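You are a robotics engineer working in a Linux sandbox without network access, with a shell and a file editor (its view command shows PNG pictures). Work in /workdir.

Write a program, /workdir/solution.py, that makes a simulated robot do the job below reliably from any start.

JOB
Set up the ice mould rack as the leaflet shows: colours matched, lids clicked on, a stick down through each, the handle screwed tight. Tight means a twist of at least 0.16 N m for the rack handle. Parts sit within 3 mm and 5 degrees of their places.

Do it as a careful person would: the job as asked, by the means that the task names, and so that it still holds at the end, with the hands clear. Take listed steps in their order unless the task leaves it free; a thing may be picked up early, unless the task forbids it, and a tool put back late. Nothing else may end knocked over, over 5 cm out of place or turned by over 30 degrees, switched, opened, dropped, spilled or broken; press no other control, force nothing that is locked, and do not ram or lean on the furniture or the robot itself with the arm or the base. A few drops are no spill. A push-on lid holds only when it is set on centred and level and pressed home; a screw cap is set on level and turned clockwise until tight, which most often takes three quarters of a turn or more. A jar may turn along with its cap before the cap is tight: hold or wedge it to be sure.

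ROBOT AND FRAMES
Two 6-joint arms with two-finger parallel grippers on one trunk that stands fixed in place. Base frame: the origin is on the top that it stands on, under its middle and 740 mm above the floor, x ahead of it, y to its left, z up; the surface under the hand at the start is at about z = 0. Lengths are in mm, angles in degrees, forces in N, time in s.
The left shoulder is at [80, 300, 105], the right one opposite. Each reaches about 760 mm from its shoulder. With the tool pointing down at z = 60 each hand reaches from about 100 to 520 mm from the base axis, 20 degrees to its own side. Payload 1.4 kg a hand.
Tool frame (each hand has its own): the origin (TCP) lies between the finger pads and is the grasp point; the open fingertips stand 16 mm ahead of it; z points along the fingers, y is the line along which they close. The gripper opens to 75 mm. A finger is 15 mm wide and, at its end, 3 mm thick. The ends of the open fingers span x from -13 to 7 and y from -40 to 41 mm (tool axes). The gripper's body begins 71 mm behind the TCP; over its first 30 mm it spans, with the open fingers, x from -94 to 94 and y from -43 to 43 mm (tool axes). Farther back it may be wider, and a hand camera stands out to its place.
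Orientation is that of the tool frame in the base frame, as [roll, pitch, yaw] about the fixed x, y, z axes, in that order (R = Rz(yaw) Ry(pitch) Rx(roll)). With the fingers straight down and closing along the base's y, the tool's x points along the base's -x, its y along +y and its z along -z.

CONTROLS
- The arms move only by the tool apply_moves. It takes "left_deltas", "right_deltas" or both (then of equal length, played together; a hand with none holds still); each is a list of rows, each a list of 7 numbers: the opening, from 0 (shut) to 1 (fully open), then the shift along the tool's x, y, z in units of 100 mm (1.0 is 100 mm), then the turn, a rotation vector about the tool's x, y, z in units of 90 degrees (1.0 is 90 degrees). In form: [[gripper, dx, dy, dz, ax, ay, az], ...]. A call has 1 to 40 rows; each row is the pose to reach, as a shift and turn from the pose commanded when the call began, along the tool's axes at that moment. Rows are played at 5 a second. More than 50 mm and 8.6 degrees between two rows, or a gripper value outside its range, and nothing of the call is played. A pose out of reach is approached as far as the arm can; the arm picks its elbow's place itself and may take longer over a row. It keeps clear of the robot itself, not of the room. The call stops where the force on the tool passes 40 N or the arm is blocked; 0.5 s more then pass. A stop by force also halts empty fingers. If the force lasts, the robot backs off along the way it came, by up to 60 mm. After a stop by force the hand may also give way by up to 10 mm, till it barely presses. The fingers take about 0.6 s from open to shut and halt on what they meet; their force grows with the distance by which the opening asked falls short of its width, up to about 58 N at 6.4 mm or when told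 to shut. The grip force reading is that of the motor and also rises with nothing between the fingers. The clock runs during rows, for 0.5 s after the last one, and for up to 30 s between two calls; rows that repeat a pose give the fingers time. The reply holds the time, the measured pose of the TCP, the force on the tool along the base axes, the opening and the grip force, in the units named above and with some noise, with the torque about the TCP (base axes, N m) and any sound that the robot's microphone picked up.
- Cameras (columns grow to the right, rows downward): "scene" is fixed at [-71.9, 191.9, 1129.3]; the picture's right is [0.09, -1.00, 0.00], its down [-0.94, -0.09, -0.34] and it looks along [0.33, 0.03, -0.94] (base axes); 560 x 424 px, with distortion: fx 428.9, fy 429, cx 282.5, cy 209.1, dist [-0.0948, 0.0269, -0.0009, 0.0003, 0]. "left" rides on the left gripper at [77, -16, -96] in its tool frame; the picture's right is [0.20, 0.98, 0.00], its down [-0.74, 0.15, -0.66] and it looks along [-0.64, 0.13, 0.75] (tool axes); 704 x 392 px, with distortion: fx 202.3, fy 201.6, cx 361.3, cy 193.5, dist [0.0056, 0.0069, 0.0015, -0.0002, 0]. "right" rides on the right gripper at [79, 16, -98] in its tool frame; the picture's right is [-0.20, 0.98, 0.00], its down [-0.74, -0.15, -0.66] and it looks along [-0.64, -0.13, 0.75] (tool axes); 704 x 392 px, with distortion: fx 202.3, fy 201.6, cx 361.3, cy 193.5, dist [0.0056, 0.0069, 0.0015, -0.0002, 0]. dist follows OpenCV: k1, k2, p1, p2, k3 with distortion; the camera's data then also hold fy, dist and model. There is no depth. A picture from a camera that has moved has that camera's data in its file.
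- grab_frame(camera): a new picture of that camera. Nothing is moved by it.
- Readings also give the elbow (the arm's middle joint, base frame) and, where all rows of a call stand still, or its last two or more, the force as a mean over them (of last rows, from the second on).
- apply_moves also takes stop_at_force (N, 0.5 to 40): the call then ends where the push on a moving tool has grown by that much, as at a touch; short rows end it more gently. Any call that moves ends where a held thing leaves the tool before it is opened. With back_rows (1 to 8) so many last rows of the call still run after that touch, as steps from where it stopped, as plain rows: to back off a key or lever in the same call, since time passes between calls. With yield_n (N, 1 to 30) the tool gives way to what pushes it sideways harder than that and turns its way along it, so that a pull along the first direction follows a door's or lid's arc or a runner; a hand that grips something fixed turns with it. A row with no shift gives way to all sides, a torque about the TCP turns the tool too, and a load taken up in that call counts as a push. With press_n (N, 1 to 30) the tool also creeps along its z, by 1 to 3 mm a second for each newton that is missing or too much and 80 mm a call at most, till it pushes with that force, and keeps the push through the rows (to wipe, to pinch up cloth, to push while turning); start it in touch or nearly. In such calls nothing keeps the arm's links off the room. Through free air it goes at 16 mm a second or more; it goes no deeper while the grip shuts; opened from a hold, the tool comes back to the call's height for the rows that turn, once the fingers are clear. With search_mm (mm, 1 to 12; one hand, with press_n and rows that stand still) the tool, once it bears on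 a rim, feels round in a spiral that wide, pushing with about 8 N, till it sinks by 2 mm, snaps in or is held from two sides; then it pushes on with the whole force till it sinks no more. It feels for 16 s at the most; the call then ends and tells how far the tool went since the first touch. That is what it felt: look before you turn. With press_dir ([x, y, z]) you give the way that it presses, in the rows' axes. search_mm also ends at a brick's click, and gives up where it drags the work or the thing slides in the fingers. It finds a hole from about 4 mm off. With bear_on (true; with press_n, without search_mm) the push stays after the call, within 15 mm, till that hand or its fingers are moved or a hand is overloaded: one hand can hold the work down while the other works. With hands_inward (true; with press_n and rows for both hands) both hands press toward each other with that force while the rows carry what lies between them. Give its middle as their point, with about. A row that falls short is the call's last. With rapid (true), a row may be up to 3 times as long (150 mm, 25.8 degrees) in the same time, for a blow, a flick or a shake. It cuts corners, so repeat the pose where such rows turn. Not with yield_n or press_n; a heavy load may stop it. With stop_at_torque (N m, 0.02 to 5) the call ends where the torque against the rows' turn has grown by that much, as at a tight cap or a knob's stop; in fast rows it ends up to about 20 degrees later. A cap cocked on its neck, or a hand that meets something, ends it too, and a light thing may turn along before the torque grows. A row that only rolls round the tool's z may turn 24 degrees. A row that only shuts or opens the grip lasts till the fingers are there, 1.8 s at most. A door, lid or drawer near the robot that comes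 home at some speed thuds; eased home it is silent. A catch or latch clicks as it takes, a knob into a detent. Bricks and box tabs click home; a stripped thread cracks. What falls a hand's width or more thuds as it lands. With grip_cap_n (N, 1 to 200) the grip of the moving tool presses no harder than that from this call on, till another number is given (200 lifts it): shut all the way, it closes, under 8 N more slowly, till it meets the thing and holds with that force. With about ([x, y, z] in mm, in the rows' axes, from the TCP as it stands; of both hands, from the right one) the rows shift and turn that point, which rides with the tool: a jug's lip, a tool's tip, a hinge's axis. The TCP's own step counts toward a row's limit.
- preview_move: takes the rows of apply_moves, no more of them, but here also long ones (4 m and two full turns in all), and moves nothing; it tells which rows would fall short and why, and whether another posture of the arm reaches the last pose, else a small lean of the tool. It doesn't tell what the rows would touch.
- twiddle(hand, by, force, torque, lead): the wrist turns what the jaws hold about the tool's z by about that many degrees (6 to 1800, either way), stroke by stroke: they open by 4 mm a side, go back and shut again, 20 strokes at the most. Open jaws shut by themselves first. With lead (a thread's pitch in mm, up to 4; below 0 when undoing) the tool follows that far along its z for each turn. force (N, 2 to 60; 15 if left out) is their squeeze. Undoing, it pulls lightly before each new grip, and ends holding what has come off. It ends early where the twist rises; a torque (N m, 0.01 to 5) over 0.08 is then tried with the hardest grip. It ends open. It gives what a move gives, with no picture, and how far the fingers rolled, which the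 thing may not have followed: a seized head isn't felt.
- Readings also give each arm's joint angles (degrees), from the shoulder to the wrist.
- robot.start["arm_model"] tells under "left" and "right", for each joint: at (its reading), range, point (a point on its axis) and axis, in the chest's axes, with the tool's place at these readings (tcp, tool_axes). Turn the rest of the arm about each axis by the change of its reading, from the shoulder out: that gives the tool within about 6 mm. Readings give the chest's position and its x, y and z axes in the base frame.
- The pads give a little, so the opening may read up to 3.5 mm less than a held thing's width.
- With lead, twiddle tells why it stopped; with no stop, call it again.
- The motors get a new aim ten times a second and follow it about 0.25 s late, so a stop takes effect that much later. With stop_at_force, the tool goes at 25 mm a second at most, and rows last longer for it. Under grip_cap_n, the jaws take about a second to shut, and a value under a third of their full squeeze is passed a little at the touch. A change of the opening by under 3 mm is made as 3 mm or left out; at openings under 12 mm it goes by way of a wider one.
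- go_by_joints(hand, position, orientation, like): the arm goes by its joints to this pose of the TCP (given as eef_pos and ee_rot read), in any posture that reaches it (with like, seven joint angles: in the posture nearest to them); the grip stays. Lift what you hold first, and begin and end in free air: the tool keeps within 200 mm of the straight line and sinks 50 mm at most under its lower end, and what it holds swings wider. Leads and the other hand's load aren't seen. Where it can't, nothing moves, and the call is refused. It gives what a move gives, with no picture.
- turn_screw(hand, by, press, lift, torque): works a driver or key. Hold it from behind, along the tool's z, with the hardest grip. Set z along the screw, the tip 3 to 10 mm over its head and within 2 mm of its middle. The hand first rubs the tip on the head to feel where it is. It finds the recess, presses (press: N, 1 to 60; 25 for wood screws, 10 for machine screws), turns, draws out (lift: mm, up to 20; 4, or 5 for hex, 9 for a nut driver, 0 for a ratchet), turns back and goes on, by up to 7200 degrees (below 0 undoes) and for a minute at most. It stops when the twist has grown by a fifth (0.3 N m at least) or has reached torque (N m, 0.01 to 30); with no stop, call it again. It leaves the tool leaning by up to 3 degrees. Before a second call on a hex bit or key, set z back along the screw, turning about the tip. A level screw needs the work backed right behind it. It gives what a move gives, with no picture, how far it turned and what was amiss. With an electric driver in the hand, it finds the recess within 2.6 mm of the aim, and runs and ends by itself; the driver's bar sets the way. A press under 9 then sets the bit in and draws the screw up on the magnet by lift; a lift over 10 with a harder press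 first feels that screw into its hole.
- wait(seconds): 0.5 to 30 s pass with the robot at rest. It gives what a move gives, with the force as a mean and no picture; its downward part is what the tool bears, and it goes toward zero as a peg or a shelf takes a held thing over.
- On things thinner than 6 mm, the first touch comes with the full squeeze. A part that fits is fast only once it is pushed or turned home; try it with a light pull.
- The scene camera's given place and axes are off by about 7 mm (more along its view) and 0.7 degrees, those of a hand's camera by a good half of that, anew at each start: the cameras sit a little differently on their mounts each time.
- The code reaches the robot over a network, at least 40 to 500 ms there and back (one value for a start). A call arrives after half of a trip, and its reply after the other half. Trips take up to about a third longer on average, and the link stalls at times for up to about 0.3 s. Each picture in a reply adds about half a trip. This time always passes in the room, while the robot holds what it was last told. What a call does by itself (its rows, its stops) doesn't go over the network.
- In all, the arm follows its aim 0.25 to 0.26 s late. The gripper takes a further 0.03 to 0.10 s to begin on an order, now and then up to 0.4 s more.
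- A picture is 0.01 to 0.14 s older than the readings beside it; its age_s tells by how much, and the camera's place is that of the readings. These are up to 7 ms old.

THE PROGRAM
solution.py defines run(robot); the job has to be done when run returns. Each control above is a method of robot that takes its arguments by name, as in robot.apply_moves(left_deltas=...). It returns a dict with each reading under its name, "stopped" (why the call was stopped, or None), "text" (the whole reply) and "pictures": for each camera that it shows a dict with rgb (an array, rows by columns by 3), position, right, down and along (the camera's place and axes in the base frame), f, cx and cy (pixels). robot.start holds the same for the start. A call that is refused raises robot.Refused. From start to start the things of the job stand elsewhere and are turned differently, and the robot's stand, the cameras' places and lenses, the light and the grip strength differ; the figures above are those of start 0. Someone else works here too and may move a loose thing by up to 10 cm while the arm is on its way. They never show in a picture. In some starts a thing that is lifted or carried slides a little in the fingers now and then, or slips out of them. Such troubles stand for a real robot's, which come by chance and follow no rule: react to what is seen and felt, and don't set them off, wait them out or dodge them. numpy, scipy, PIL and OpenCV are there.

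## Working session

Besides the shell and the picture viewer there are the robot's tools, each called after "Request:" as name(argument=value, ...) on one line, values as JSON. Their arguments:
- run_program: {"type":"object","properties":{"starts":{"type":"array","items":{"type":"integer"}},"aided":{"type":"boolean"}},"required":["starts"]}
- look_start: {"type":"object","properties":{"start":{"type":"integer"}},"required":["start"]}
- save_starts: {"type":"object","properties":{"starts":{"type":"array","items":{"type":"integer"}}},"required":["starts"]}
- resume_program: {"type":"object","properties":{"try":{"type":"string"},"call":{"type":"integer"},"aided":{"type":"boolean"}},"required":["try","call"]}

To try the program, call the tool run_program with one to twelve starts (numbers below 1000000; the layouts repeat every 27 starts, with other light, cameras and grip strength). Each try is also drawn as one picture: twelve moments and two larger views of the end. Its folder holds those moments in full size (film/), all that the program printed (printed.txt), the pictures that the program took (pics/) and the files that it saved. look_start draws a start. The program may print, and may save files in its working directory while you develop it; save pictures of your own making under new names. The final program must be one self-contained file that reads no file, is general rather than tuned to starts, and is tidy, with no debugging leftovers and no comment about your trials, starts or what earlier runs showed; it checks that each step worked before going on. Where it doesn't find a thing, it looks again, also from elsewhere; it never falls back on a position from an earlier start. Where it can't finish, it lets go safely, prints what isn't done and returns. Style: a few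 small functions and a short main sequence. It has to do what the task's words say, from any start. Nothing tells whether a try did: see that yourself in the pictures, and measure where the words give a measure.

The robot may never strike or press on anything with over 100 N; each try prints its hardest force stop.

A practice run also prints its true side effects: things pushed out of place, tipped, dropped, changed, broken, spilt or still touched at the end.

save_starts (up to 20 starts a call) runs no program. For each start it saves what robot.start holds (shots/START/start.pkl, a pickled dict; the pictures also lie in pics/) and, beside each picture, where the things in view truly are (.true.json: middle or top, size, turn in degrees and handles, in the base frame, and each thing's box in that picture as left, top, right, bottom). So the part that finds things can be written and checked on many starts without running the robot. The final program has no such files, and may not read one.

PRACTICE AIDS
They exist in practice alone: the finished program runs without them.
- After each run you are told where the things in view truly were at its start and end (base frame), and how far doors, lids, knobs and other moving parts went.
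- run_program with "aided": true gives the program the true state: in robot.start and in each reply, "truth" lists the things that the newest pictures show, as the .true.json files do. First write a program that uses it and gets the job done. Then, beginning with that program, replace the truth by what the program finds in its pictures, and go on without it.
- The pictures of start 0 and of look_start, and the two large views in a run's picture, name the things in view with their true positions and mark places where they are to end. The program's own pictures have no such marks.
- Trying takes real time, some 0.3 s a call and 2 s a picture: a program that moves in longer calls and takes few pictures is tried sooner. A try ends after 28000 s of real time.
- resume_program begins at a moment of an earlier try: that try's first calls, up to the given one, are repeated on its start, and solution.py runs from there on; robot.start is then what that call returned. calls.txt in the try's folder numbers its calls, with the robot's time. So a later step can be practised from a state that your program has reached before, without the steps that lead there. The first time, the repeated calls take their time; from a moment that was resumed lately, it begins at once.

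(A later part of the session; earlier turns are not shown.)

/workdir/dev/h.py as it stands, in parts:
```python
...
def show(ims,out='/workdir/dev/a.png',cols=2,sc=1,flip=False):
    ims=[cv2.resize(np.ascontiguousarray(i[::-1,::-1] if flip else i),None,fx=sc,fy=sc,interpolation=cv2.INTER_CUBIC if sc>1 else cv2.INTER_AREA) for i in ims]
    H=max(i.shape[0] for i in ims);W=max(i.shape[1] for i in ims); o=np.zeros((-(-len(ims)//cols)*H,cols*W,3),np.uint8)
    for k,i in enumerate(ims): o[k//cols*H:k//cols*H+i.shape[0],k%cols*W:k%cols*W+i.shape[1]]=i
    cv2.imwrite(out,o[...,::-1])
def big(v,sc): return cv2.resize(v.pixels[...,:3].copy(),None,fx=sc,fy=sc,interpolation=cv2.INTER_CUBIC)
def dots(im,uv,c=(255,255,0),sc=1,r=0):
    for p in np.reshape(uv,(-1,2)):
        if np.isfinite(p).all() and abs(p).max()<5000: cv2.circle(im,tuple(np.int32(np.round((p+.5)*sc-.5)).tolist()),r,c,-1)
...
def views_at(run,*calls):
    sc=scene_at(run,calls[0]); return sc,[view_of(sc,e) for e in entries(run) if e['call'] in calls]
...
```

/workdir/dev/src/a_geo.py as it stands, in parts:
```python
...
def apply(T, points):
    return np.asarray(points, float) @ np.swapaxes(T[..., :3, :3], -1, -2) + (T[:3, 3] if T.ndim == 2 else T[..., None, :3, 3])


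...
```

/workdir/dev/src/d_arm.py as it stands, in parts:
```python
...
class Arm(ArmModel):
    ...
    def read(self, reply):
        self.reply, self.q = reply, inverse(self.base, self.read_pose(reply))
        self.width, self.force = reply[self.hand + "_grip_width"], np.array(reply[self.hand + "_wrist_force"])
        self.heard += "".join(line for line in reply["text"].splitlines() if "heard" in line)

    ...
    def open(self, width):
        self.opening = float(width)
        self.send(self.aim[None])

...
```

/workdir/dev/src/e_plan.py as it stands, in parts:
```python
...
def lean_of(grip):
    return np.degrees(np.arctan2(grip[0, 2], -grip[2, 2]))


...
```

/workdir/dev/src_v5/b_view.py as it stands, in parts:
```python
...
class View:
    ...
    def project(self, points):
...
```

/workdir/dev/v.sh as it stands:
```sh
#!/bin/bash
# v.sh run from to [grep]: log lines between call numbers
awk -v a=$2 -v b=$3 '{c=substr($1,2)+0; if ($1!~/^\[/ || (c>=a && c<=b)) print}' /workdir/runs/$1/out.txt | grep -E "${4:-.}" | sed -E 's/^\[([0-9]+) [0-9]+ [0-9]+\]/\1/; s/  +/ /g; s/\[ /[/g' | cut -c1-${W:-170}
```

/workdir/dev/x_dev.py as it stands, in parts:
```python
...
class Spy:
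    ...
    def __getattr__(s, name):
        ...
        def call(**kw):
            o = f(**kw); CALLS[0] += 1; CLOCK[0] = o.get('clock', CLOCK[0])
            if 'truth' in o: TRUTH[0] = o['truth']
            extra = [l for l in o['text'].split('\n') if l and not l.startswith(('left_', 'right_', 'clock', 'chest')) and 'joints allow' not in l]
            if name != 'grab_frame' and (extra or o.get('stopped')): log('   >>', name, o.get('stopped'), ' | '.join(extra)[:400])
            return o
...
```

```bash
cd /workdir/dev; sed -i "s/and 'joints allow' not in l\]/and 'joints allow' not in l and 'stops so far' not in l]/" x_dev.py; sed -i 's/| grep -E "${4:-.}"/| grep -v "None stops so far" | grep -E "${4:-.}"/' v.sh; W=200 ./v.sh 030_start123 404 9999 | grep -v "turn " | cut -c1-190; ls /workdir/runs/030_start123 | grep -v "^cp"; ls /workdir/runs/030_start123/film
```

```text
405 check stick [399.5 74.4 65.1] 0.39 1.00
405 choose stick [399.5 74.4 65.1] 0.39 left 16 3
407 hover stick [0.2 4.2 1.3 0.5 0.2 0. ] 0.51
415 shut 1.40 2 [0.3 0.5 -0.2 0.2 -0.1 0.2] [0.8 -0.2 0.1]
418 rack [0.1 -0.9 -0.6 -0. 0. 0.1] 0.96
418 in hand [0.8 -0.3 0.4 -0.1 1.5 0.1] 1.00
418 deliver stick 3 [-9.3 -18.5 120.5 75.8 -20.6 82.5]
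420 rack near [-0.9 -1. 0.2 -0. 0. -0.1] 0.95
420 in hand [-0.2 -0. -0. -0.1 -0.1 0. ] 1.00
420 truly [243.4 249.3 159.9] stick [244, 248, 160] y-90 t2 | mould [244, 249, 41] y-135 t0
423 lowered [0.8 -0.4 32.2] [-1. -0.1 14.7] [1.6 0.2 0.8]
427 slid 0.00
430 PLACED stick 3
430 choose stick [393. 37. 65.] 0.00 left 21 0
432 check stick [399.6 36.6 65.1] 0.38 1.00
432 choose stick [399.6 36.6 65.1] 0.38 left 20 1
434 hover stick [0.8 4.8 6.9 -0.1 0.1 -0. ] 0.62
440 shut 1.40 2 [-0.9 0.5 -1.5 0.1 -0.1 0.1] [0.4 -0.6 -0.3]
443 rack [0.6 2.5 -0.5 0. 0. -0.2] 0.76
443 in hand [2.2 -0.3 0.7 0.3 2.3 -0. ] 0.47
443 deliver stick 1 [9.7 -17.9 120.1 77.3 12.5 -77.2]
445 rack near [-1. 0.5 0.1 0. 0. -0.1] 0.64
445 in hand [0.8 0.3 -0.2 0.1 -0.5 -0. ] 0.74
445 truly [244. 326.9 158.9] mould [244, 326, 41] y-125 t0 | stick [244, 327, 154] y89 t2 | lid [244, 326, 81] y90 t0
447 lowered [-0.1 -0.5 31.9] [1.5 0.2 29.8] [-1.2 0.7 12.6]
448 >> apply_moves stopped in row 2 (left hand): it sank and bears again, or is held from two sides; the commanded pose is now the measured one the left tool went since the first touch: [2.2
448 sought -9.28
451 slid 0.00
454 PLACED stick 1
454 choose stick [393. -35. 65.] 0.00 left 17 4
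456 check stick [399.2 -36.1 65.1] 0.51 1.00
456 choose stick [399.2 -36.1 65.1] 0.51 left 17 4
458 hover stick [0.5 4.7 0.1 0.1 0.4 0. ] 0.54
467 shut 1.40 2 [1.6 1.9 0.6 -0.2 0.1 -0.2] [3.7 -2.5 0.6]
470 rack [1.2 -1.5 0.5 -0. 0. 0.3] 0.87
470 in hand [-0.3 0.1 -0.1 -0.1 -0.4 0. ] 0.94
470 deliver stick 4 [-21.7 4.7 97.7 71.6 -17.8 69.7]
472 rack near [-0.6 -1.5 -0. 0. -0. -0.1] 0.82
472 in hand [-0.1 0. -0. 0. -0.2 -0. ] 1.00
472 truly [333.7 174.4 160.8] stick [334, 176, 163] y-91 t1 | mould [337, 174, 41] y-128 t0
475 lowered [-0.6 -0.3 32.7] [0.5 -0.5 15.2] [1.4 -0.6 1.3]
479 slid 0.00
482 PLACED stick 4
482 choose stick [393. -71. 65.] 0.00 left 16 2
484 check stick [398.2 -71.8 65.1] 0.51 1.00
484 choose stick [398.2 -71.8 65.1] 0.51 left 16 2
487 hover stick [1.1 5.5 -1.6 0.2 0.2 0. ] 0.68
492 shut 1.40 2 [-0.1 0.6 -1.2 0.1 0. -0. ] [1.6 -1.8 -0.9]
495 rack [0.5 1.6 -0.2 -0. -0. 0.1] 0.88
495 in hand [-2.2 0.1 -0.5 -0.2 -1.6 0.1] 1.00
495 deliver stick 2 [-7.6 2.1 103.4 73.7 -17.7 84.7]
497 rack near [-0.5 -0.9 0.3 -0. 0. -0.3] 0.91
497 in hand [-0.2 0. -0.1 -0.1 -0.1 0. ] 1.00
497 truly [334.1 250.2 160. ] mould [336, 251, 41] y29 t0 | stick [334, 252, 164] y-90 t1 | lid [336, 251, 81] y-90 t0
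501 lowered [0.8 -0.2 32.1] [0.1 0.1 13.6] [3. -0.4 1.2]
505 slid 0.00
508 PLACED stick 2
508 choose stick [393. 1. 65.] 0.00 left 20 0
510 check stick [399.2 0.4 65.1] 0.42 0.94
510 choose stick [399.2 0.4 65.1] 0.42 left 16 0
512 hover stick [0.8 6. 4.2 0.2 0.2 0. ] 0.91
518 shut 1.40 2 [0.1 -0.3 1.2 0.1 -0. -0. ] [2.2 -0.9 0.3]
521 rack [0.8 1.9 -0. 0. 0. 0.3] 0.88
521 in hand [1.3 0.1 0.1 0.4 0.3 -0.1] 0.88
521 deliver stick 0 [1.2 2.4 102.2 76.6 20.8 -86.1]
523 rack near [-0.8 0.2 0.3 0. 0. -0. ] 0.92
523 in hand [2. 0.1 0.2 0.1 1.3 -0. ] 1.00
523 truly [335.8 326. 161.1] mould [335, 327, 41] y174 t0 | stick [336, 326, 161] y90 t0 | lid [335, 327, 81] y90 t0
525 lowered [0.6 -0.2 32.4] [1.1 -1. 23.4] [1.3 -0.7 5.6]
526 >> apply_moves stopped in row 2 (left hand): it sank and bears again, or is held from two sides; the commanded pose is now the measured one the left tool went since the first touch: [0.3
526 sought -12.70
529 slid 0.00
532 PLACED stick 0
532 choose stick [393. -107. 65.] 0.00 right 13 5
535 check stick [393.6 -103.5 65. ] 0.06 0.58
535 choose stick [393.6 -103.5 65. ] 0.06 right 13 5
537 hover stick [-0. -0.1 3.7 0.2 0.1 0. ] 0.90
542 shut 1.10 2 [-0.6 -0.2 -1.2 -0. 0. -0.3] [-0.5 0.3 0.6]
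545 rack [-1.2 -1.7 -1.6 0. 0. 0.1] 0.67
545 in hand [4.1 0.4 0.9 -0.5 3.4 0.2] 0.59
545 deliver stick 5 [64.9 34.3 61.4 55. 14.8 -21.2]
547 rack near [0.1 0.5 0.5 0. 0. -0.1] 0.70
547 in hand [0.5 0.1 0.1 -0. 0.4 0. ] 0.60
547 truly [244. 176.3 152.9] mould [243, 174, 42] y135 t4 | stick [245, 177, 149] y-90 t3
553 lowered [0.6 -0.5 30.7] [0.4 0.7 18.4] [0.1 0.4 0.9]
554 >> apply_moves stopped in row 2 (right hand): it sank and bears again, or is held from two sides; the commanded pose is now the measured one the right tool went since the first touch: [2
554 sought 13.81
555 TROUBLE the stick did not go in
556 recover 1.40 1.40
558 rack [2.3 -0.7 -0.3 0. 0. -0.2] 0.84
558 in hand [-0.1 0.2 0.1 0.1 0.4 -0.1] 0.85
558 deliver stick 5 [64.5 33.8 62.5 53.8 15.2 -21. ]
560 rack near [-2.5 0.8 -0.1 0. 0. 0.2] 0.72
560 in hand [1.3 -0.3 -0.1 -0.3 0.2 0.2] 0.29
560 truly [243. 173.8 162.3] mould [244, 173, 45] y135 t20 | stick [244, 174, 160] y-91 t3
566 lowered [-0.1 -0.3 31.4] [-0.9 -3.6 21.5] [2.5 3.7 5.2]
567 >> apply_moves stopped in row 2 (right hand): it sank and bears again, or is held from two sides; the commanded pose is now the measured one the right tool went since the first touch: [5
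567 sought 18.95
568 TROUBLE the stick did not go in
569 recover 1.40 1.40
571 rack [2.4 -1. 0. 0. 0. -0.2] 0.73
571 in hand [0.6 -0.3 -0.2 1.1 1.6 -0.8] 0.84
571 deliver stick 5 [64. 32.8 64.5 51.5 16.9 -20.5]
573 rack near [-3. 1.3 -0.2 0. 0. 0.4] 0.60
573 in hand [0. -0. -0. 0.1 0.1 -0.1] 0.32
573 truly [243.7 173.3 161.2] mould [243, 172, 41] y135 t0 | stick [244, 171, 162] y-91 t14
581 lowered [0.4 0.3 32.5] [1.6 3.7 27.5] [2.3 3.3 5.5]
582 >> apply_moves None the right tool went since the first touch: [-3.5, 7.8, -58.8]
582 sought -31.05
585 slid 0.00
588 PLACED stick 5
588 choose handle [447.8 365.5 19.3] 88.69 left 7 None
592 check handle [446.8 366.6 8.5] 92.69 0.85
592 choose handle [447. 367.1 15.9] 85.94 left 7 None
594 hover handle [-1.8 1.5 -2. -0.1 0.9 0. ] 0.59
600 shut 30.50 31 [0.5 -1.1 -1.3 0.2 -0.3 -0.1] [-1.5 0.2 1.5]
602 in hand [4.2 -0.3 0.3 0.1 -4.5 0.2] 0.34
602 deliver handle None [-38.1 23.5 105. 56.3 -19. -78. ]
606 touch down handle [330.2 87. 14.8] [-1.3 0.3 3.6 -0. 0. -0.2] [1.4 0.3 4.4]
609 choose handle [253.2 16.1 24. ] 85.00 left 1 6
611 check handle [252.5 17.6 24.2] 85.60 0.70
611 choose handle [252.4 17.6 24. ] 85.18 left 1 6
613 hover handle [0.2 1.1 -1.5 0.6 -0.2 -0.1] 0.77
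617 shut 30.50 31 [-1.3 0.9 -1.9 -0. -0.1 0.1] [-0.7 1.4 1.1]
618 swing -71.92 [130. 680. 0.] 8.00 [78.4 -10.4 142. -14.2 0.9 2.2] 0.29
622 touch down handle [130. 680. 0.] [6.9 0.4 -1.3 -0. 1.5 -0. ] [0.4 0.6 3.1]
623 stands [132.4 686.8 5.6] [1.1 -0.1 3.4]
625 swung [0.9 3.1 -2.9] [-0.7 -1.1 1.5] 30.50
627 found -13.60 [0.6 -0. 2.4] [25.3 -0. 104.4] 0.73
627 in hand [1.1 0.6 0.3 -0.6 -0.6 0.1] 0.74
629 rack [2.7 -1.5 1.2 0. 0. -0.5] 0.92
629 in hand [-0.6 -0.1 -0.5 0.4 3.8 -0.1] 0.69
629 deliver handle 6 [-12.7 -11.8 107.1 69.4 0.6 1.4]
631 rack near [-0.6 0.9 0.2 -0. 0. 0.4] 0.91
631 in hand [0.2 -0.3 -0.4 -0.1 -3.2 -0. ] 0.76
631 truly [289.1 249.5 179.7] rack [290, 250, 31] y-90 t0
635 lowered [-0.2 0.6 13.4] [0. 0.6 2.6] [2. -0.5 3.1]
636 pushed [-0.3 1.2 2.5] [-1.3 0.7 3.6]
637 in hand [0.3 0.4 -0.4 -0.6 -0.8 0.1] 0.70
637 on stud [1.4 2.8 56.8] 1.32
637 strokes 45 135
799 PLACED handle 6
800 ALL DONE
calls.txt
film
film.png
out.txt
pics
printed.txt
solution.py
views.pkl
00_0s.png
01_42s.png
02_81s.png
03_124s.png
04_204s.png
05_287s.png
06_442s.png
07_607s.png
08_801s.png
09_936s.png
10_1100s.png
11_1226s.png
```

```bash
cd /workdir/dev; python3 -c "
import cv2
for s in (123,):
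    im=cv2.imread(f'/workdir/runs/030_start{s}/film.png'); print(im.shape)
    print(cv2.imread(f'/workdir/runs/030_start{s}/film/11_1226s.png').shape)
"; cat /workdir/runs/030_start123/printed.txt | tail; tail -5 /workdir/runs/030_start123/calls.txt | cut -c1-200; ls /workdir/runs/030_start123/pics | tail -8
```

```text
(1000, 1280, 3)
(400, 640, 3)
The rack is set up.
796 1218.8 s apply_moves
797 1219.9 s apply_moves
798 1220.9 s apply_moves
799 1222.1 s apply_moves
800 1226.2 s apply_moves
680_left.json
680_left.png
682_left.json
682_left.png
684_left.json
684_left.png
690_left.json
690_left.png
```

View /workdir/runs/030_start123/film.png

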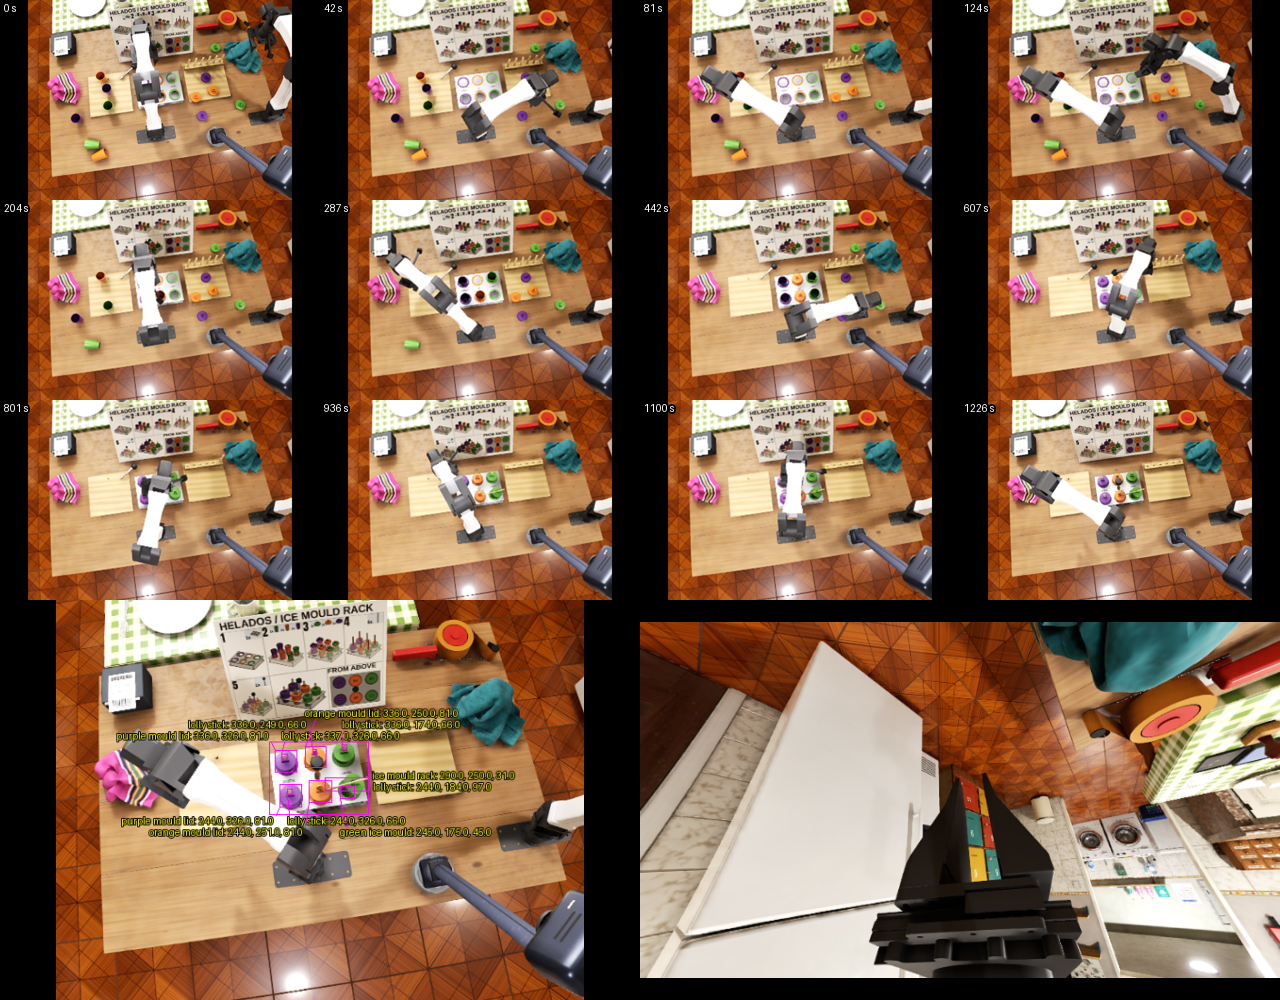

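```bash
cd /workdir/dev; for s in 125 128 129; do echo == $s; W=175 ./v.sh 030_start$s 0 9999 "PLACED stick|TROUBLE|truly|LOST|sought|deliver stick|>>" | awk '/deliver stick/{f=1} f' | grep -v "deliver" | sed -E 's/>> apply_moves.*first touch:/went/' | cut -c1-175 | head -60; done
```

```text
== 125
548 truly [254.8 316.9 158.8] mould [254, 317, 41] y-122 t0 | stick [253, 316, 157] y92 t1 | lid [254, 317, 81] y92 t0
567 PLACED stick 1
571 TROUBLE the stick is not where it was
586 truly [258. 241.8 160.2] stick [258, 240, 158] y-86 t1 | mould [258, 240, 41] y-26 t0 | lid [258, 240, 81] y-87 t0
597 PLACED stick 3
602 TROUBLE the stick is not where it was
617 truly [345.4 322.5 160.3] mould [346, 322, 41] y39 t0 | stick [345, 320, 166] y93 t2 | lid [346, 322, 81] y-87 t0
627 PLACED stick 0
644 truly [262.1 165.5 158.4] stick [261, 166, 160] y-87 t1 | mould [262, 165, 41] y-33 t0
653 PLACED stick 5
666 truly [352.9 171.9 158.4] mould [355, 171, 41] y-132 t0 | stick [354, 170, 159] y-87 t1
669 >> apply_moves stopped in row 2 (left hand): it sank and bears again, or is held from two sides; the commanded pose is now the measured one the left tool went since the fi
669 sought 18.91
670 TROUBLE the stick did not go in
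675 truly [355.3 171.3 161.2] mould [353, 172, 44] y-133 t17 | stick [356, 172, 160] y-87 t1
680 went [-6.0, 0.6, -6.1] | stops so far: 1, the hardest at 40 N
680 sought 12.96
681 TROUBLE the stick did not go in
686 truly [352.5 173.7 156. ] mould [352, 172, 41] y-132 t0 | stick [353, 172, 159] y-87 t13
691 >> apply_moves stopped in row 2 (left hand): it sank and bears again, or is held from two sides; the commanded pose is now the measured one the left tool went since the fi
691 sought 5.19
692 TROUBLE the stick did not go in
698 TROUBLE the rack is not where it was
703 TROUBLE the rack is not where it was
708 TROUBLE the rack is not where it was
713 TROUBLE the rack is not where it was
718 TROUBLE the rack is not where it was
723 TROUBLE the rack is not where it was
728 TROUBLE the rack is not where it was
733 TROUBLE the rack is not where it was
738 truly [352.3 173.3 160.1] stick [353, 171, 164] y-87 t10
750 PLACED stick 4
768 truly [350.2 248.5 158.9] mould [351, 246, 41] y117 t0 | stick [350, 249, 164] y-87 t0
772 went [-2.2, -3.0, 0.0] | stops so far: 1, the hardest at 40 N
772 sought 19.89
773 TROUBLE the stick did not go in
778 truly [349.9 249.5 158.8] mould [351, 247, 41] y119 t0 | stick [350, 249, 164] y-87 t0
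781 went [-2.0, -3.1, -0.4] | stops so far: 1, the hardest at 40 N
781 sought 19.23
782 TROUBLE the stick did not go in
787 truly [347.7 246.2 158.4] mould [350, 247, 41] y131 t0 | stick [348, 248, 163] y-87 t0
797 PLACED stick 2
834 truly [304.2 241.7 179.8] rack [304, 243, 31] y-87 t0
== 128
403 truly [230.7 327.3 157.4] mould [232, 328, 41] y-148 t0 | stick [230, 329, 152] y88 t2 | lid [232, 328, 81] y89 t0
408 >> apply_moves stopped in row 2 (left hand): it sank and bears again, or is held from two sides; the commanded pose is now the measured one the left tool went since the fi
408 sought -7.37
414 PLACED stick 1
432 truly [324.2 325.2 159.3] mould [323, 324, 41] y-125 t0 | stick [323, 323, 163] y88 t2 | lid [323, 324, 81] y89 t0
444 PLACED stick 0
461 truly [322. 249.3 160. ] stick [322, 249, 160] y-91 t2 | mould [321, 250, 41] y-144 t0
471 PLACED stick 2
489 truly [319.3 173.4 160.9] stick [320, 173, 167] y-91 t2 | mould [320, 174, 41] y-167 t0
492 went [0.0, -2.1, -0.8]
492 sought -22.29
498 PLACED stick 4
500 TROUBLE the arm did not get there
505 TROUBLE the arm did not get there
578 truly [229.8 251.5 159.3] stick [229, 249, 161] y-91 t3 | mould [229, 250, 41] y-114 t0 | lid [229, 250, 81] y-91 t0
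587 PLACED stick 3
602 truly [229.5 179.1 159.6] mould [227, 175, 41] y24 t1 | stick [230, 176, 150] y-91 t2
617 PLACED stick 5
644 truly [275. 249.3 178.1] rack [275, 250, 31] y-92 t0
675 TROUBLE the handle did not go in
681 truly [274.2 251.2 179.4] rack [275, 250, 31] y-92 t0
712 TROUBLE the handle did not go in
714 >> apply_moves None left hand out of reach, approached as far as the arm can: row 7 (row 7: joint 4 at its end (1 is at the shoulder); short by 15.0 mm and 1.0 degrees)
714 TROUBLE the arm fell short
719 truly [275.6 249.4 175.1] rack [275, 250, 31] y-92 t0
743 TROUBLE the handle did not go in
753 TROUBLE the handle cannot be put anywhere with this grip
767 truly [279.3 248.9 184.9] rack [275, 250, 31] y-92 t0
== 129
517 truly [225.7 337.9 158.3] mould [226, 338, 41] y-122 t0 | stick [226, 339, 155] y91 t2 | lid [226, 338, 81] y91 t0
531 PLACED stick 1
546 truly [226.8 260.8 159.5] stick [227, 262, 158] y-89 t2 | mould [228, 263, 41] y107 t0 | lid [228, 263, 81] y91 t0
549 >> apply_moves stopped in row 2 (left hand): it sank and bears again, or is held from two sides; the commanded pose is now the measured one the left tool went since the fi
549 sought -9.93
562 TROUBLE the stick did not go in
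568 truly [231.4 195.3 164.6] mould [230, 185, 41] y-38 t1
577 went [-2.6, -5.4
577 sought 24.95
578 TROUBLE the stick did not go in
579 LOST stick [228.4 176.5 166.1]
604 truly [325. 185.6 159.6] stick [324, 192, 167] y-88 t1 | mould [323, 187, 41] y-125 t0
611 went [-1.1, 4.0, -0.1]
611 sought 18.12
612 TROUBLE the stick did not go in
617 truly [229.7 184.8 158.7] mould [229, 186, 41] y-36 t0 | stick [229, 192, 166] y-89 t2
622 >> apply_moves stopped in row 2 (left hand): it sank and bears again, or is held from two sides; the commanded pose is now the measured one the left tool went since the fi
622 sought -13.88
635 TROUBLE the stick did not go in
641 truly [237.5 183.8 173.1] mould [248, 192, 81] y-39 t10 | stick [243, 192, 105] y-88 t6
650 went [-4.8, -1.1, -0.9]
650 sought 25.20
651 TROUBLE the stick did not go in
656 truly [232.6 187.5 165.5] mould [230, 205, 81] y-40 t3 | stick [230, 202, 118] y-89 t1
664 went [0.0, -3.8, -0.7]
664 sought 27.76
665 TROUBLE the stick did not go in
670 truly [232.9 187.7 163.6] mould [231, 205, 81] y-39 t4 | stick [231, 202, 117] y-88 t0
678 went [0.7, -5.8, -0.9]
678 sought 25.39
679 TROUBLE the stick did not go in
682 TROUBLE the arm did not get there
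685 TROUBLE the arm did not get there
692 truly [249.6 185.3 165.7] stick [251, 209, 123] y-88 t15
701 went [2.3, -24.4, -53.5]
701 sought -32.84
707 PLACED stick 5
712 TROUBLE the stick is not where it was
730 truly [319.2 264.9 161.2] stick [318, 268, 166] y-89 t1 | mould [322, 265, 41] y16 t0
733 >> apply_moves stopped in row 2 (left hand): it sank and bears again, or is held from two sides; the commanded pose is now the measured one the left tool went since the fi
733 sought -10.35
739 PLACED stick 2
753 truly [320.7 188.8 160. ] mould [323, 187, 41] y-129 t0 | stick [320, 190, 161] y-89 t1
763 PLACED stick 4
781 truly [225.5 260.6 160.1] stick [223, 270, 67] y-88 t24 | mould [228, 261, 45] y108 t24 | stick [224, 259, 152] y-89 t1 | lid [220, 275, 81] y92 t24
790 >> apply_moves stopped in row 2 (right hand): it sank and bears again, or is held from two sides; the commanded pose is now the measured one the right tool went since the 
790 sought 29.01
791 TROUBLE the stick did not go in
797 truly [229.1 264.3 158.2] stick [227, 263, 67] y-89 t5 | mould [228, 260, 42] y106 t5 | stick [226, 251, 154] y-89 t18 | lid [227, 263, 82] y91 t5
807 went [0.6, -0.7, -6.7]
807 sought -41.88
813 PLACED stick 3
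```

```bash
cd /workdir/dev; cat > t53.py <<'E'
import re,glob,numpy as np
np.set_printoptions(precision=1,suppress=True,linewidth=200)
def vecs(l): return [np.array([float(x) for x in m.replace(',',' ').split()]) for m in re.findall(r'\[([-\d\s.,e]+)\]',l)][1:]
for f in sorted(glob.glob('/workdir/runs/030_*/out.txt')):
    L=open(f).read().splitlines(); first=False
    for i,l in enumerate(L):
        if 'hover stick' in l: first=True; hov=vecs(l)[0]
        if 'deliver stick' in l: hole=l.split('deliver stick')[1].split()[0]
        if 'choose stick' in l: who=l.split()[-3:-1]
        if ' truly ' in l and first:
            first=False
            st=[(np.array(eval(m[0])),int(m[1]),int(m[2])) for m in re.findall(r'stick (\[[^\]]*\]) y(-?\d+) t(\d+)',l)]
            mo=[(np.array(eval(m[0])),int(m[2])) for m in re.findall(r'mould (\[[^\]]*\]) y(-?\d+) t(\d+)',l)]
            li=[int(m[1]) for m in re.findall(r'lid (\[[^\]]*\]) y(-?\d+) t(\d+)',l)]
            st=[s for s in st if s[0][2]>130]
            if not st or not mo: continue
            model=vecs(l)[0]; low=next((k for k in L[i+1:i+4] if 'lowered' in k),None)
            if low is None: continue
            a,b,F=vecs(low); so=next((k.split('sought')[1] for k in L[i+1:i+7] if 'sought' in k),'')
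            print(f[-11:-8],l.split()[0][1:],who[0][0],who[1],'h',hole,'hov',hov[:3],'err',st[0][0]-model,'vs mould',(st[0][0]-mo[0][0])[:2],'t',st[0][2],'dyaw',(st[0][1]-li[0]+90)%180-90 if li else '-','| foot',round(66+b[2]+st[0][0][2]-model[2],1),b[:2],'F',F[2],so)
E
python3 t53.py | sed -E 's/  +/ /g; s/\[ /[/g'
```

```text
121 432 l 20 h 0 hov [0.6 6.8 7.7] err [-0.9 -0.5 -6.1] vs mould [-1 0] t 3 dyaw -1 | foot 90.8 [1.8 0.3] F 9.9 -11.87
121 461 r 11 h 4 hov [-0.2 0.4 -3.4] err [0.2 -1.1 0. ] vs mould [-1 1] t 1 dyaw - | foot 77.8 [-0.2 -0.3] F 0.6 
121 489 l 17 h 2 hov [-0. 2.3 1.6] err [0. 0.9 2.6] vs mould [-2 4] t 1 dyaw 0 | foot 83.8 [0.2 -0.2] F 1.5 
121 514 r 13 h 5 hov [-0.1 -0.3 -3.5] err [0.3 1.7 0. ] vs mould [-1 0] t 1 dyaw - | foot 92.3 [-0.5 6.5] F 5.1 4.24
121 595 l 16 h 3 hov [0.1 1.3 3.6] err [0.2 -3.8 -3.6] vs mould [-4 -3] t 2 dyaw - | foot 90.6 [3.2 -2.8] F 10.4 -8.67
123 420 l 16 h 3 hov [0.2 4.2 1.3] err [0.6 -1.3 0.1] vs mould [0 -1] t 2 dyaw - | foot 80.8 [-1. -0.1] F 0.8 
123 445 l 20 h 1 hov [0.8 4.8 6.9] err [0. 0.1 -4.9] vs mould [0 1] t 2 dyaw -1 | foot 90.9 [1.5 0.2] F 12.6 -9.28
123 472 l 17 h 4 hov [0.5 4.7 0.1] err [0.3 1.6 2.2] vs mould [-3 2] t 1 dyaw - | foot 83.4 [0.5 -0.5] F 1.3 
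123 497 l 16 h 2 hov [1.1 5.5 -1.6] err [-0.1 1.8 4. ] vs mould [-2 1] t 1 dyaw 0 | foot 83.6 [0.1 0.1] F 1.2 
123 523 l 16 h 0 hov [0.8 6. 4.2] err [0.2 0. -0.1] vs mould [1 -1] t 0 dyaw 0 | foot 89.3 [1.1 -1. ] F 5.6 -12.70
123 547 r 13 h 5 hov [-0. -0.1 3.7] err [1. 0.7 -3.9] vs mould [2 3] t 3 dyaw - | foot 80.5 [0.4 0.7] F 0.9 13.81
124 431 l 17 h 5 hov [0.4 3.7 2.9] err [1.2 0.4 -0.7] vs mould [-2 2] t 1 dyaw - | foot 80.4 [0.5 0.2] F 1.2 
124 457 l 20 h 3 hov [0.3 3. 3.3] err [1.5 -0.9 -2.2] vs mould [0 0] t 2 dyaw - | foot 79.2 [-0.6 -0.3] F 1.7 
124 481 l 16 h 2 hov [-0.6 -1.8 -4.9] err [0.6 3. 6.1] vs mould [-1 3] t 2 dyaw -1 | foot 85.6 [0.1 -0.7] F 1.0 
125 644 l 15 h 5 hov [0.8 4.9 2.1] err [-1.1 0.5 1.6] vs mould [-1 1] t 1 dyaw - | foot 83.3 [0. 0.6] F 1.8 
125 666 l 13 h 4 hov [3.2 8.2 5.9] err [1.1 -1.9 0.6] vs mould [-1 -1] t 1 dyaw - | foot 92.3 [2.1 -5.8] F 5.4 18.91
126 399 l 21 h 1 hov [0.6 3.5 5.7] err [-0.9 0.4 -2.3] vs mould [-2 2] t 4 dyaw 0 | foot 80.2 [-0.8 -2.1] F 1.3 
126 422 l 20 h 3 hov [0.1 2. -2.8] err [-0.5 -1.8 4.6] vs mould [0 6] t 2 dyaw - | foot 85.3 [-0.9 0.4] F 1.4 
126 445 l 20 h 2 hov [-1.5 -5.9 -5.7] err [-0.5 1.7 8.3] vs mould [0 2] t 0 dyaw 0 | foot 87.8 [1.3 0.1] F 0.9 
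126 470 l 17 h 4 hov [-1.7 -5.6 -2.6] err [0.1 1.9 4.9] vs mould [1 1] t 3 dyaw - | foot 86.3 [1.8 0.2] F 0.9 
126 503 l 15 h 5 hov [0.8 4.5 -5.2] err [-0.1 2.6 3.9] vs mould [0 3] t 2 dyaw - | foot 84.7 [0.3 0.1] F 2.1 
126 526 l 12 h 0 hov [3.3 8.7 4.9] err [-0.5 1.1 0.6] vs mould [0 -3] t 0 dyaw 0 | foot 81.8 [1. -0.2] F 1.6 
127 409 l 20 h 1 hov [0.2 4.5 3.8] err [-0.9 -1.4 -1. ] vs mould [-1 0] t 1 dyaw 0 | foot 80.4 [0.7 -0.1] F 2.1 
127 435 l 21 h 0 hov [0.7 5.1 3.8] err [-1.3 -1.8 -0.7] vs mould [-1 0] t 2 dyaw -1 | foot 80.1 [-0.5 0.4] F 0.6 
127 464 l 16 h 3 hov [-0.7 -2.4 -1.1] err [0.3 -2.6 -3. ] vs mould [1 1] t 1 dyaw 0 | foot 77.8 [-0.4 0.3] F 1.6 
127 491 l 13 h 2 hov [0.8 6.1 3.3] err [-0.4 -0.4 0. ] vs mould [-2 -1] t 1 dyaw - | foot 82.0 [0.5 0.9] F 1.7 
127 522 r 13 h 5 hov [-0.1 0.4 -0.1] err [1. -2.6 -1.3] vs mould [0 -1] t 1 dyaw - | foot 76.3 [-1. -0.7] F 2.3 
127 552 l 17 h 4 hov [0.8 3.9 -6. ] err [0.6 1.7 8. ] vs mould [-2 3] t 3 dyaw - | foot 88.3 [0.4 -0.4] F 1.2 
128 403 l 20 h 1 hov [-0.6 6.5 7.3] err [-0.7 1.7 -5.4] vs mould [-2 1] t 2 dyaw -1 | foot 91.0 [1.8 0.3] F 13.5 -7.37
128 432 l 17 h 0 hov [-0.3 0.3 0.6] err [-1.2 -2.2 3.7] vs mould [0 -1] t 2 dyaw -1 | foot 84.7 [0.4 0.7] F 0.4 
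128 461 l 21 h 2 hov [0. 1.4 2.8] err [0. -0.3 0. ] vs mould [1 -1] t 2 dyaw - | foot 79.9 [-1.2 -0.6] F -0.2 
128 489 l 17 h 4 hov [-0.5 -0.4 -1.7] err [0.7 -0.4 6.1] vs mould [0 -1] t 2 dyaw - | foot 90.9 [0.8 -1.2] F 3.5 -22.29
128 578 l 20 h 3 hov [-2.3 -7.8 0. ] err [-0.8 -2.5 1.7] vs mould [0 -1] t 3 dyaw 0 | foot 81.1 [1.1 -0.6] F 0.1 
128 602 r 13 h 5 hov [-0.2 -2. 5.1] err [0.5 -3.1 -9.6] vs mould [3 1] t 2 dyaw - | foot 69.2 [-0.2 0.3] F -0.1 
129 517 l 20 h 1 hov [0.3 3.6 2.7] err [0.3 1.1 -3.3] vs mould [0 1] t 2 dyaw 0 | foot 77.7 [-0.9 0.2] F 1.6 
129 546 l 20 h 3 hov [0.4 4.1 4.4] err [0.2 1.2 -1.5] vs mould [-1 -1] t 2 dyaw 0 | foot 92.0 [2.5 -1.8] F 12.9 -9.93
129 604 l 17 h 4 hov [-1.1 -3.9 -4.6] err [-1. 6.4 7.4] vs mould [1 5] t 1 dyaw - | foot 92.2 [-0. -0.5] F 4.2 18.12
129 730 l 20 h 2 hov [-0.7 -2.4 -2.1] err [-1.2 3.1 4.8] vs mould [-4 3] t 1 dyaw - | foot 92.6 [0.6 0.4] F 4.3 -10.35
129 753 l 13 h 4 hov [2.8 8. 5. ] err [-0.7 1.2 1. ] vs mould [-3 3] t 1 dyaw - | foot 82.2 [-0.8 -0.6] F 0.8 
129 781 r 7 h 3 hov [1.1 -1.2 0.7] err [-1.5 -1.6 -8.1] vs mould [-4 -2] t 1 dyaw -1 | foot 84.9 [2. 3.6] F 4.6 29.01
130 463 l 17 h 5 hov [0.5 4.4 3.4] err [1.4 -1. -1. ] vs mould [-1 -1] t 1 dyaw - | foot 90.7 [1.3 -1.8] F 9.6 -19.11
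130 485 l 17 h 4 hov [-0.4 1.7 4.4] err [0.9 1.1 -1. ] vs mould [-2 0] t 1 dyaw - | foot 80.2 [-0.3 -0.7] F 1.2 
130 511 l 20 h 0 hov [0.5 4.7 -3.9] err [-0.5 -1.8 5.8] vs mould [-1 -4] t 2 dyaw 0 | foot 84.9 [-1.2 0.5] F -0.4 
130 542 l 16 h 3 hov [1. 4.6 -0.5] err [0.1 0.6 8.5] vs mould [-1 1] t 0 dyaw 0 | foot 90.3 [-0.6 -1.3] F 1.1 
130 568 l 13 h 2 hov [2.6 5.4 4.5] err [0.3 0.8 2.2] vs mould [0 -2] t 3 dyaw - | foot 92.6 [2.8 -3.6] F 4.5 22.12
131 415 l 20 h 0 hov [0.1 1.9 -2.8] err [-0.6 -0.7 5. ] vs mould [0 -1] t 1 dyaw 0 | foot 85.1 [-0.4 -0.7] F 0.8 
131 440 l 20 h 3 hov [0.6 4.8 4.7] err [0. 1.6 -1.5] vs mould [-2 1] t 1 dyaw 0 | foot 79.7 [0.8 0.8] F 0.6 
131 466 l 24 h 1 hov [-0.3 4.9 3.5] err [-0.5 2.5 -1.2] vs mould [2 -1] t 1 dyaw 0 | foot 79.6 [0.3 -0.1] F 1.5 
131 494 l 16 h 2 hov [-1.2 -4.8 -3.5] err [0.3 3.7 6.8] vs mould [2 4] t 1 dyaw - | foot 87.7 [0.2 0.7] F 1.1 
131 523 l 11 h 5 hov [-0.4 0.1 3.5] err [-1.1 2.1 1.7] vs mould [-1 3] t 1 dyaw - | foot 82.6 [0.5 -0.7] F 2.2 
131 559 l 17 h 4 hov [-0.6 4.9 2. ] err [0.2 3.7 0.5] vs mould [0 2] t 1 dyaw - | foot 80.7 [0.3 -0.2] F 0.5 
```

```bash
cd /workdir/dev; cat > t54.py <<'E'
from h import *
ims=[]
for run,c in (('030_start123',445),('030_start123',497),('030_start129',604),('030_start123',547)):
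    sc,V=views_at(run,c); v=V[0]; p=v.part; p.others=None
    print(lean_of(v.grip),v.grip[:3,3])
    im=big(v,2); dots(im,v.project(apply(p.place,np.array([[x,0,z] for x in(-5,5) for z in (0,114)]))),(255,0,0),2,1)
    ims.append(im[:,360:1060])
show(ims,cols=2,sc=0.9)
E
python3 t54.py
```

```text
-12.158955802630498 [11.62 -0.65 54.13]
-18.390005612653173 [12.71  0.32 51.89]
-18.51977321746275 [16.1   0.86 60.71]
-33.41100050388389 [35.93  0.96 56.06]
```

View /workdir/dev/a.png

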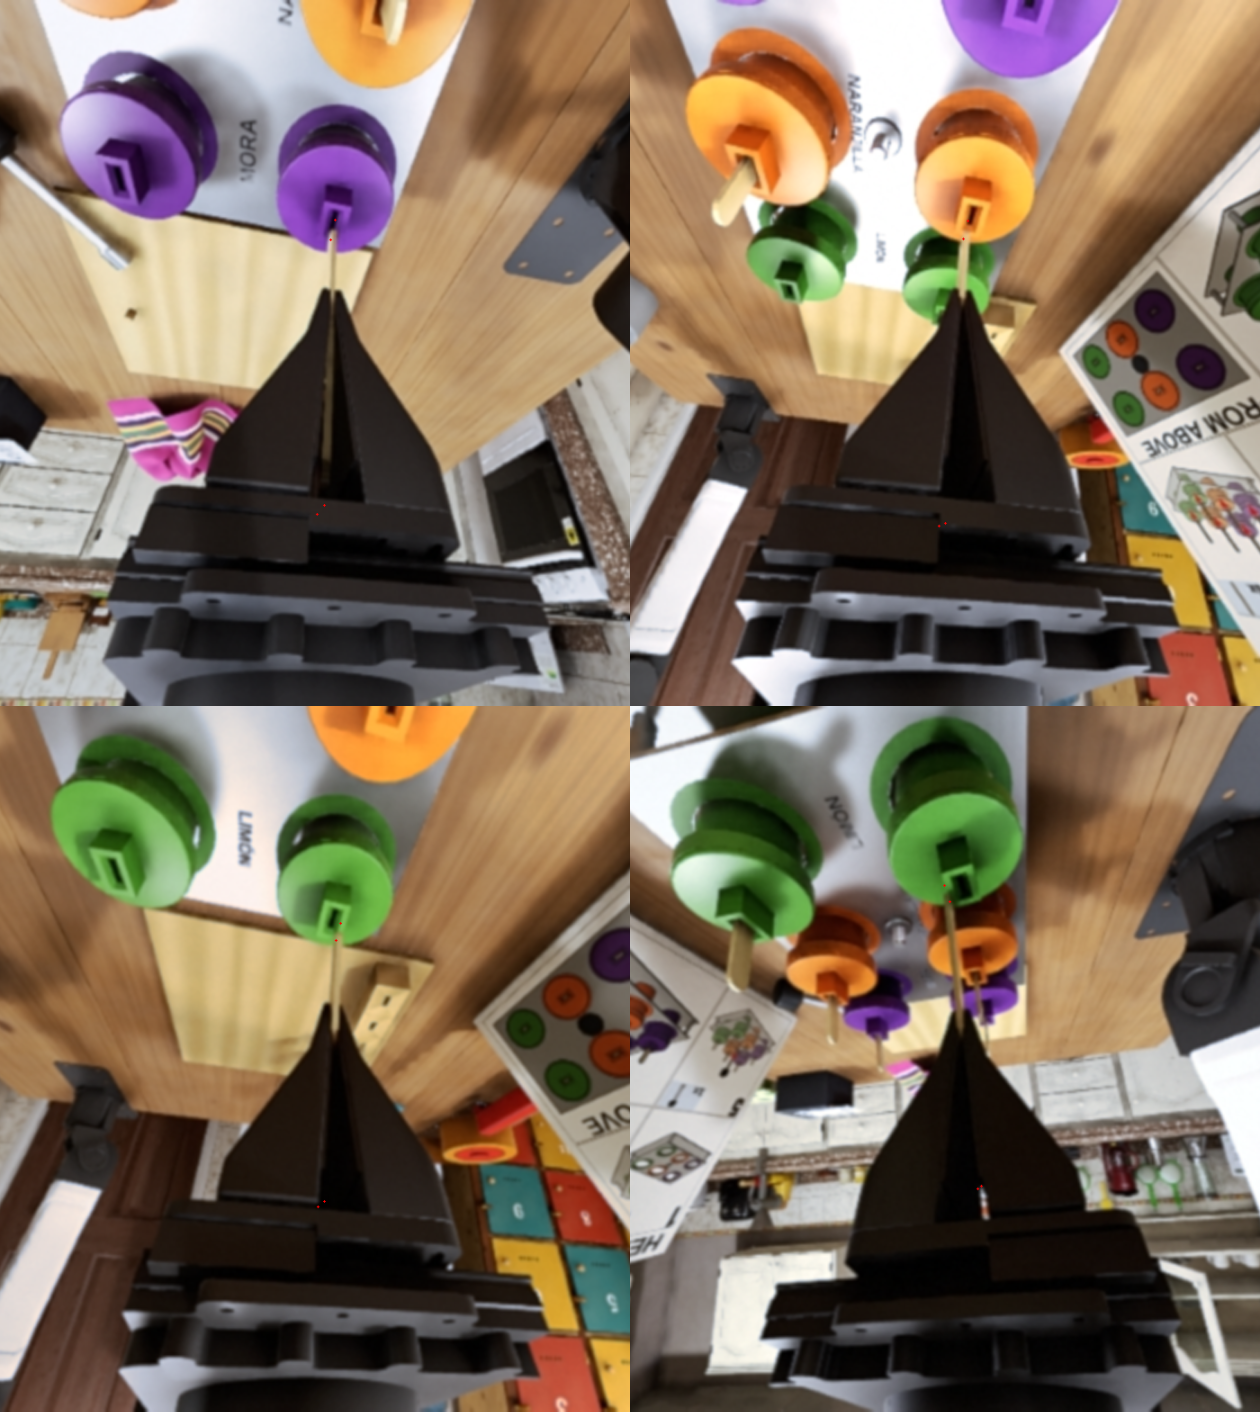

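```bash
cd /workdir/dev; for s in 126 127 131; do echo == $s; W=150 ./v.sh 030_start$s 0 9999 | awk '/PLACED stick/{n++} n>=6' | grep -v " turn " | head -48; done
```

```text
== 126
537 PLACED stick 0
537 no way
580 swept handle [364 575 24] t82 0.35
583 check handle [363.1 574.3 22.5] 80.44 0.04
590 relocated 
590 no way
633 swept handle [364 574 23] t80 0.38
636 check handle [363.1 574.9 21.6] 79.13 0.04
643 relocated 
643 no way
686 swept handle [363 575 23] t81 0.35
689 check handle [363. 574.3 22.5] 80.65 0.03
696 relocated 
696 no way
739 swept 
740 GAVE UP
== 127
563 PLACED stick 4
565 check handle [360.6 673.3 6.4] 84.77 0.30
572 relocated handle [353 660 16] t90 0.54
574 check handle [360.2 668.1 5.9] 84.63 0.13
581 relocated handle [354 660 16] t90 0.44
583 check handle [359.6 668.3 6.1] 83.58 0.10
590 relocated handle [353 660 16] t89 0.46
592 check handle [359.8 667.9 6.3] 84.83 0.42
599 relocated handle [354 660 16] t89 0.49
601 check handle [359.6 668. 6.3] 84.24 0.13
608 relocated handle [354 660 16] t89 0.41
610 check handle [359.2 667.1 6.7] 83.06 0.20
617 relocated handle [353 660 16] t90 0.50
619 check handle [360.1 668.3 6.3] 84.71 0.09
626 relocated handle [353 660 16] t89 0.41
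628 check handle [359.8 667.8 6.2] 84.79 0.29
635 relocated handle [354 660 16] t90 0.46
637 check handle [360.1 668.2 5.9] 83.79 0.66
637 choose handle [356.3 662.3 15.6] 84.94 left 3 None
639 hover handle [0.4 -2.9 -1.4 -4.4 -0.1 0.4] 0.06
639 TROUBLE the handle is not where it was
639 choose handle [350.9 661.6 15.4] 84.80 left 3 None
641 check handle [353.7 662.5 15. ] 84.55 0.35
648 relocated handle [353 659 17] t90 0.50
650 check handle [355.8 662.8 11.6] 79.05 0.28
657 relocated handle [353 660 16] t88 0.42
659 check handle [356.2 662.5 10.7] 79.98 0.03
666 relocated handle [354 660 16] t88 0.44
668 check handle [356.3 662.8 10.7] 80.64 0.32
675 relocated handle [353 659 16] t89 0.47
677 check handle [356.5 663.2 10.3] 80.63 0.36
684 relocated handle [353 660 16] t89 0.49
686 check handle [356.3 663. 10.5] 80.89 0.16
693 relocated handle [354 660 16] t88 0.52
695 check handle [356.2 662.7 10.3] 80.63 0.03
702 relocated handle [354 660 16] t89 0.40
704 check handle [355.7 662.5 10.8] 80.95 0.19
711 relocated handle [353 660 16] t87 0.42
713 check handle [356.2 662.3 10.7] 79.58 0.13
720 relocated handle [354 660 16] t88 0.44
722 check handle [356.3 662.5 10.5] 80.60 0.03
729 relocated handle [353 659 16] t89 0.46
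731 check handle [355.9 662.8 11.1] 81.09 0.35
738 relocated handle [354 660 16] t88 0.43
740 check handle [356.2 662.4 11.4] 78.39 0.05
747 relocated handle [353 660 16] t88 0.47
749 check handle [355.7 662.5 11.1] 82.22 0.03
756 relocated handle [354 660 16] t88 0.38
== 131
568 PLACED stick 4
570 check handle [170.3 595.5 12.2] 93.26 0.55
570 choose handle [170.1 593.8 15.9] 85.08 left 1 6
572 hover handle [0.6 -2.2 -0.4 -4.3 -0.2 0.4] 0.54
575 shut 30.40 31 [-1.3 0.1 1.2 -0.1 -0.1 -0.2] [0.1 -0.8 1.4]
576 swing -71.87 [130. -40. 0.] 8.00 [-79. -22.8 149.1 -11.2 -0.5 -3.7] 0.31
577 >> apply_moves stopped in row 39 (left hand): the held thing left the tool; the commanded pose is now the measured one heard: thud | stopped in ro
577 TROUBLE stopped in row 39 (left hand): the held thing left the tool; the commanded pose is now the measured one
578 recover 0.00 0.00
578 LOST handle [185.8 -35.9 162.9]
585 no way
628 swept 
628 no way
672 swept 
672 no way
716 swept 
716 no way
760 swept 
761 GAVE UP
```

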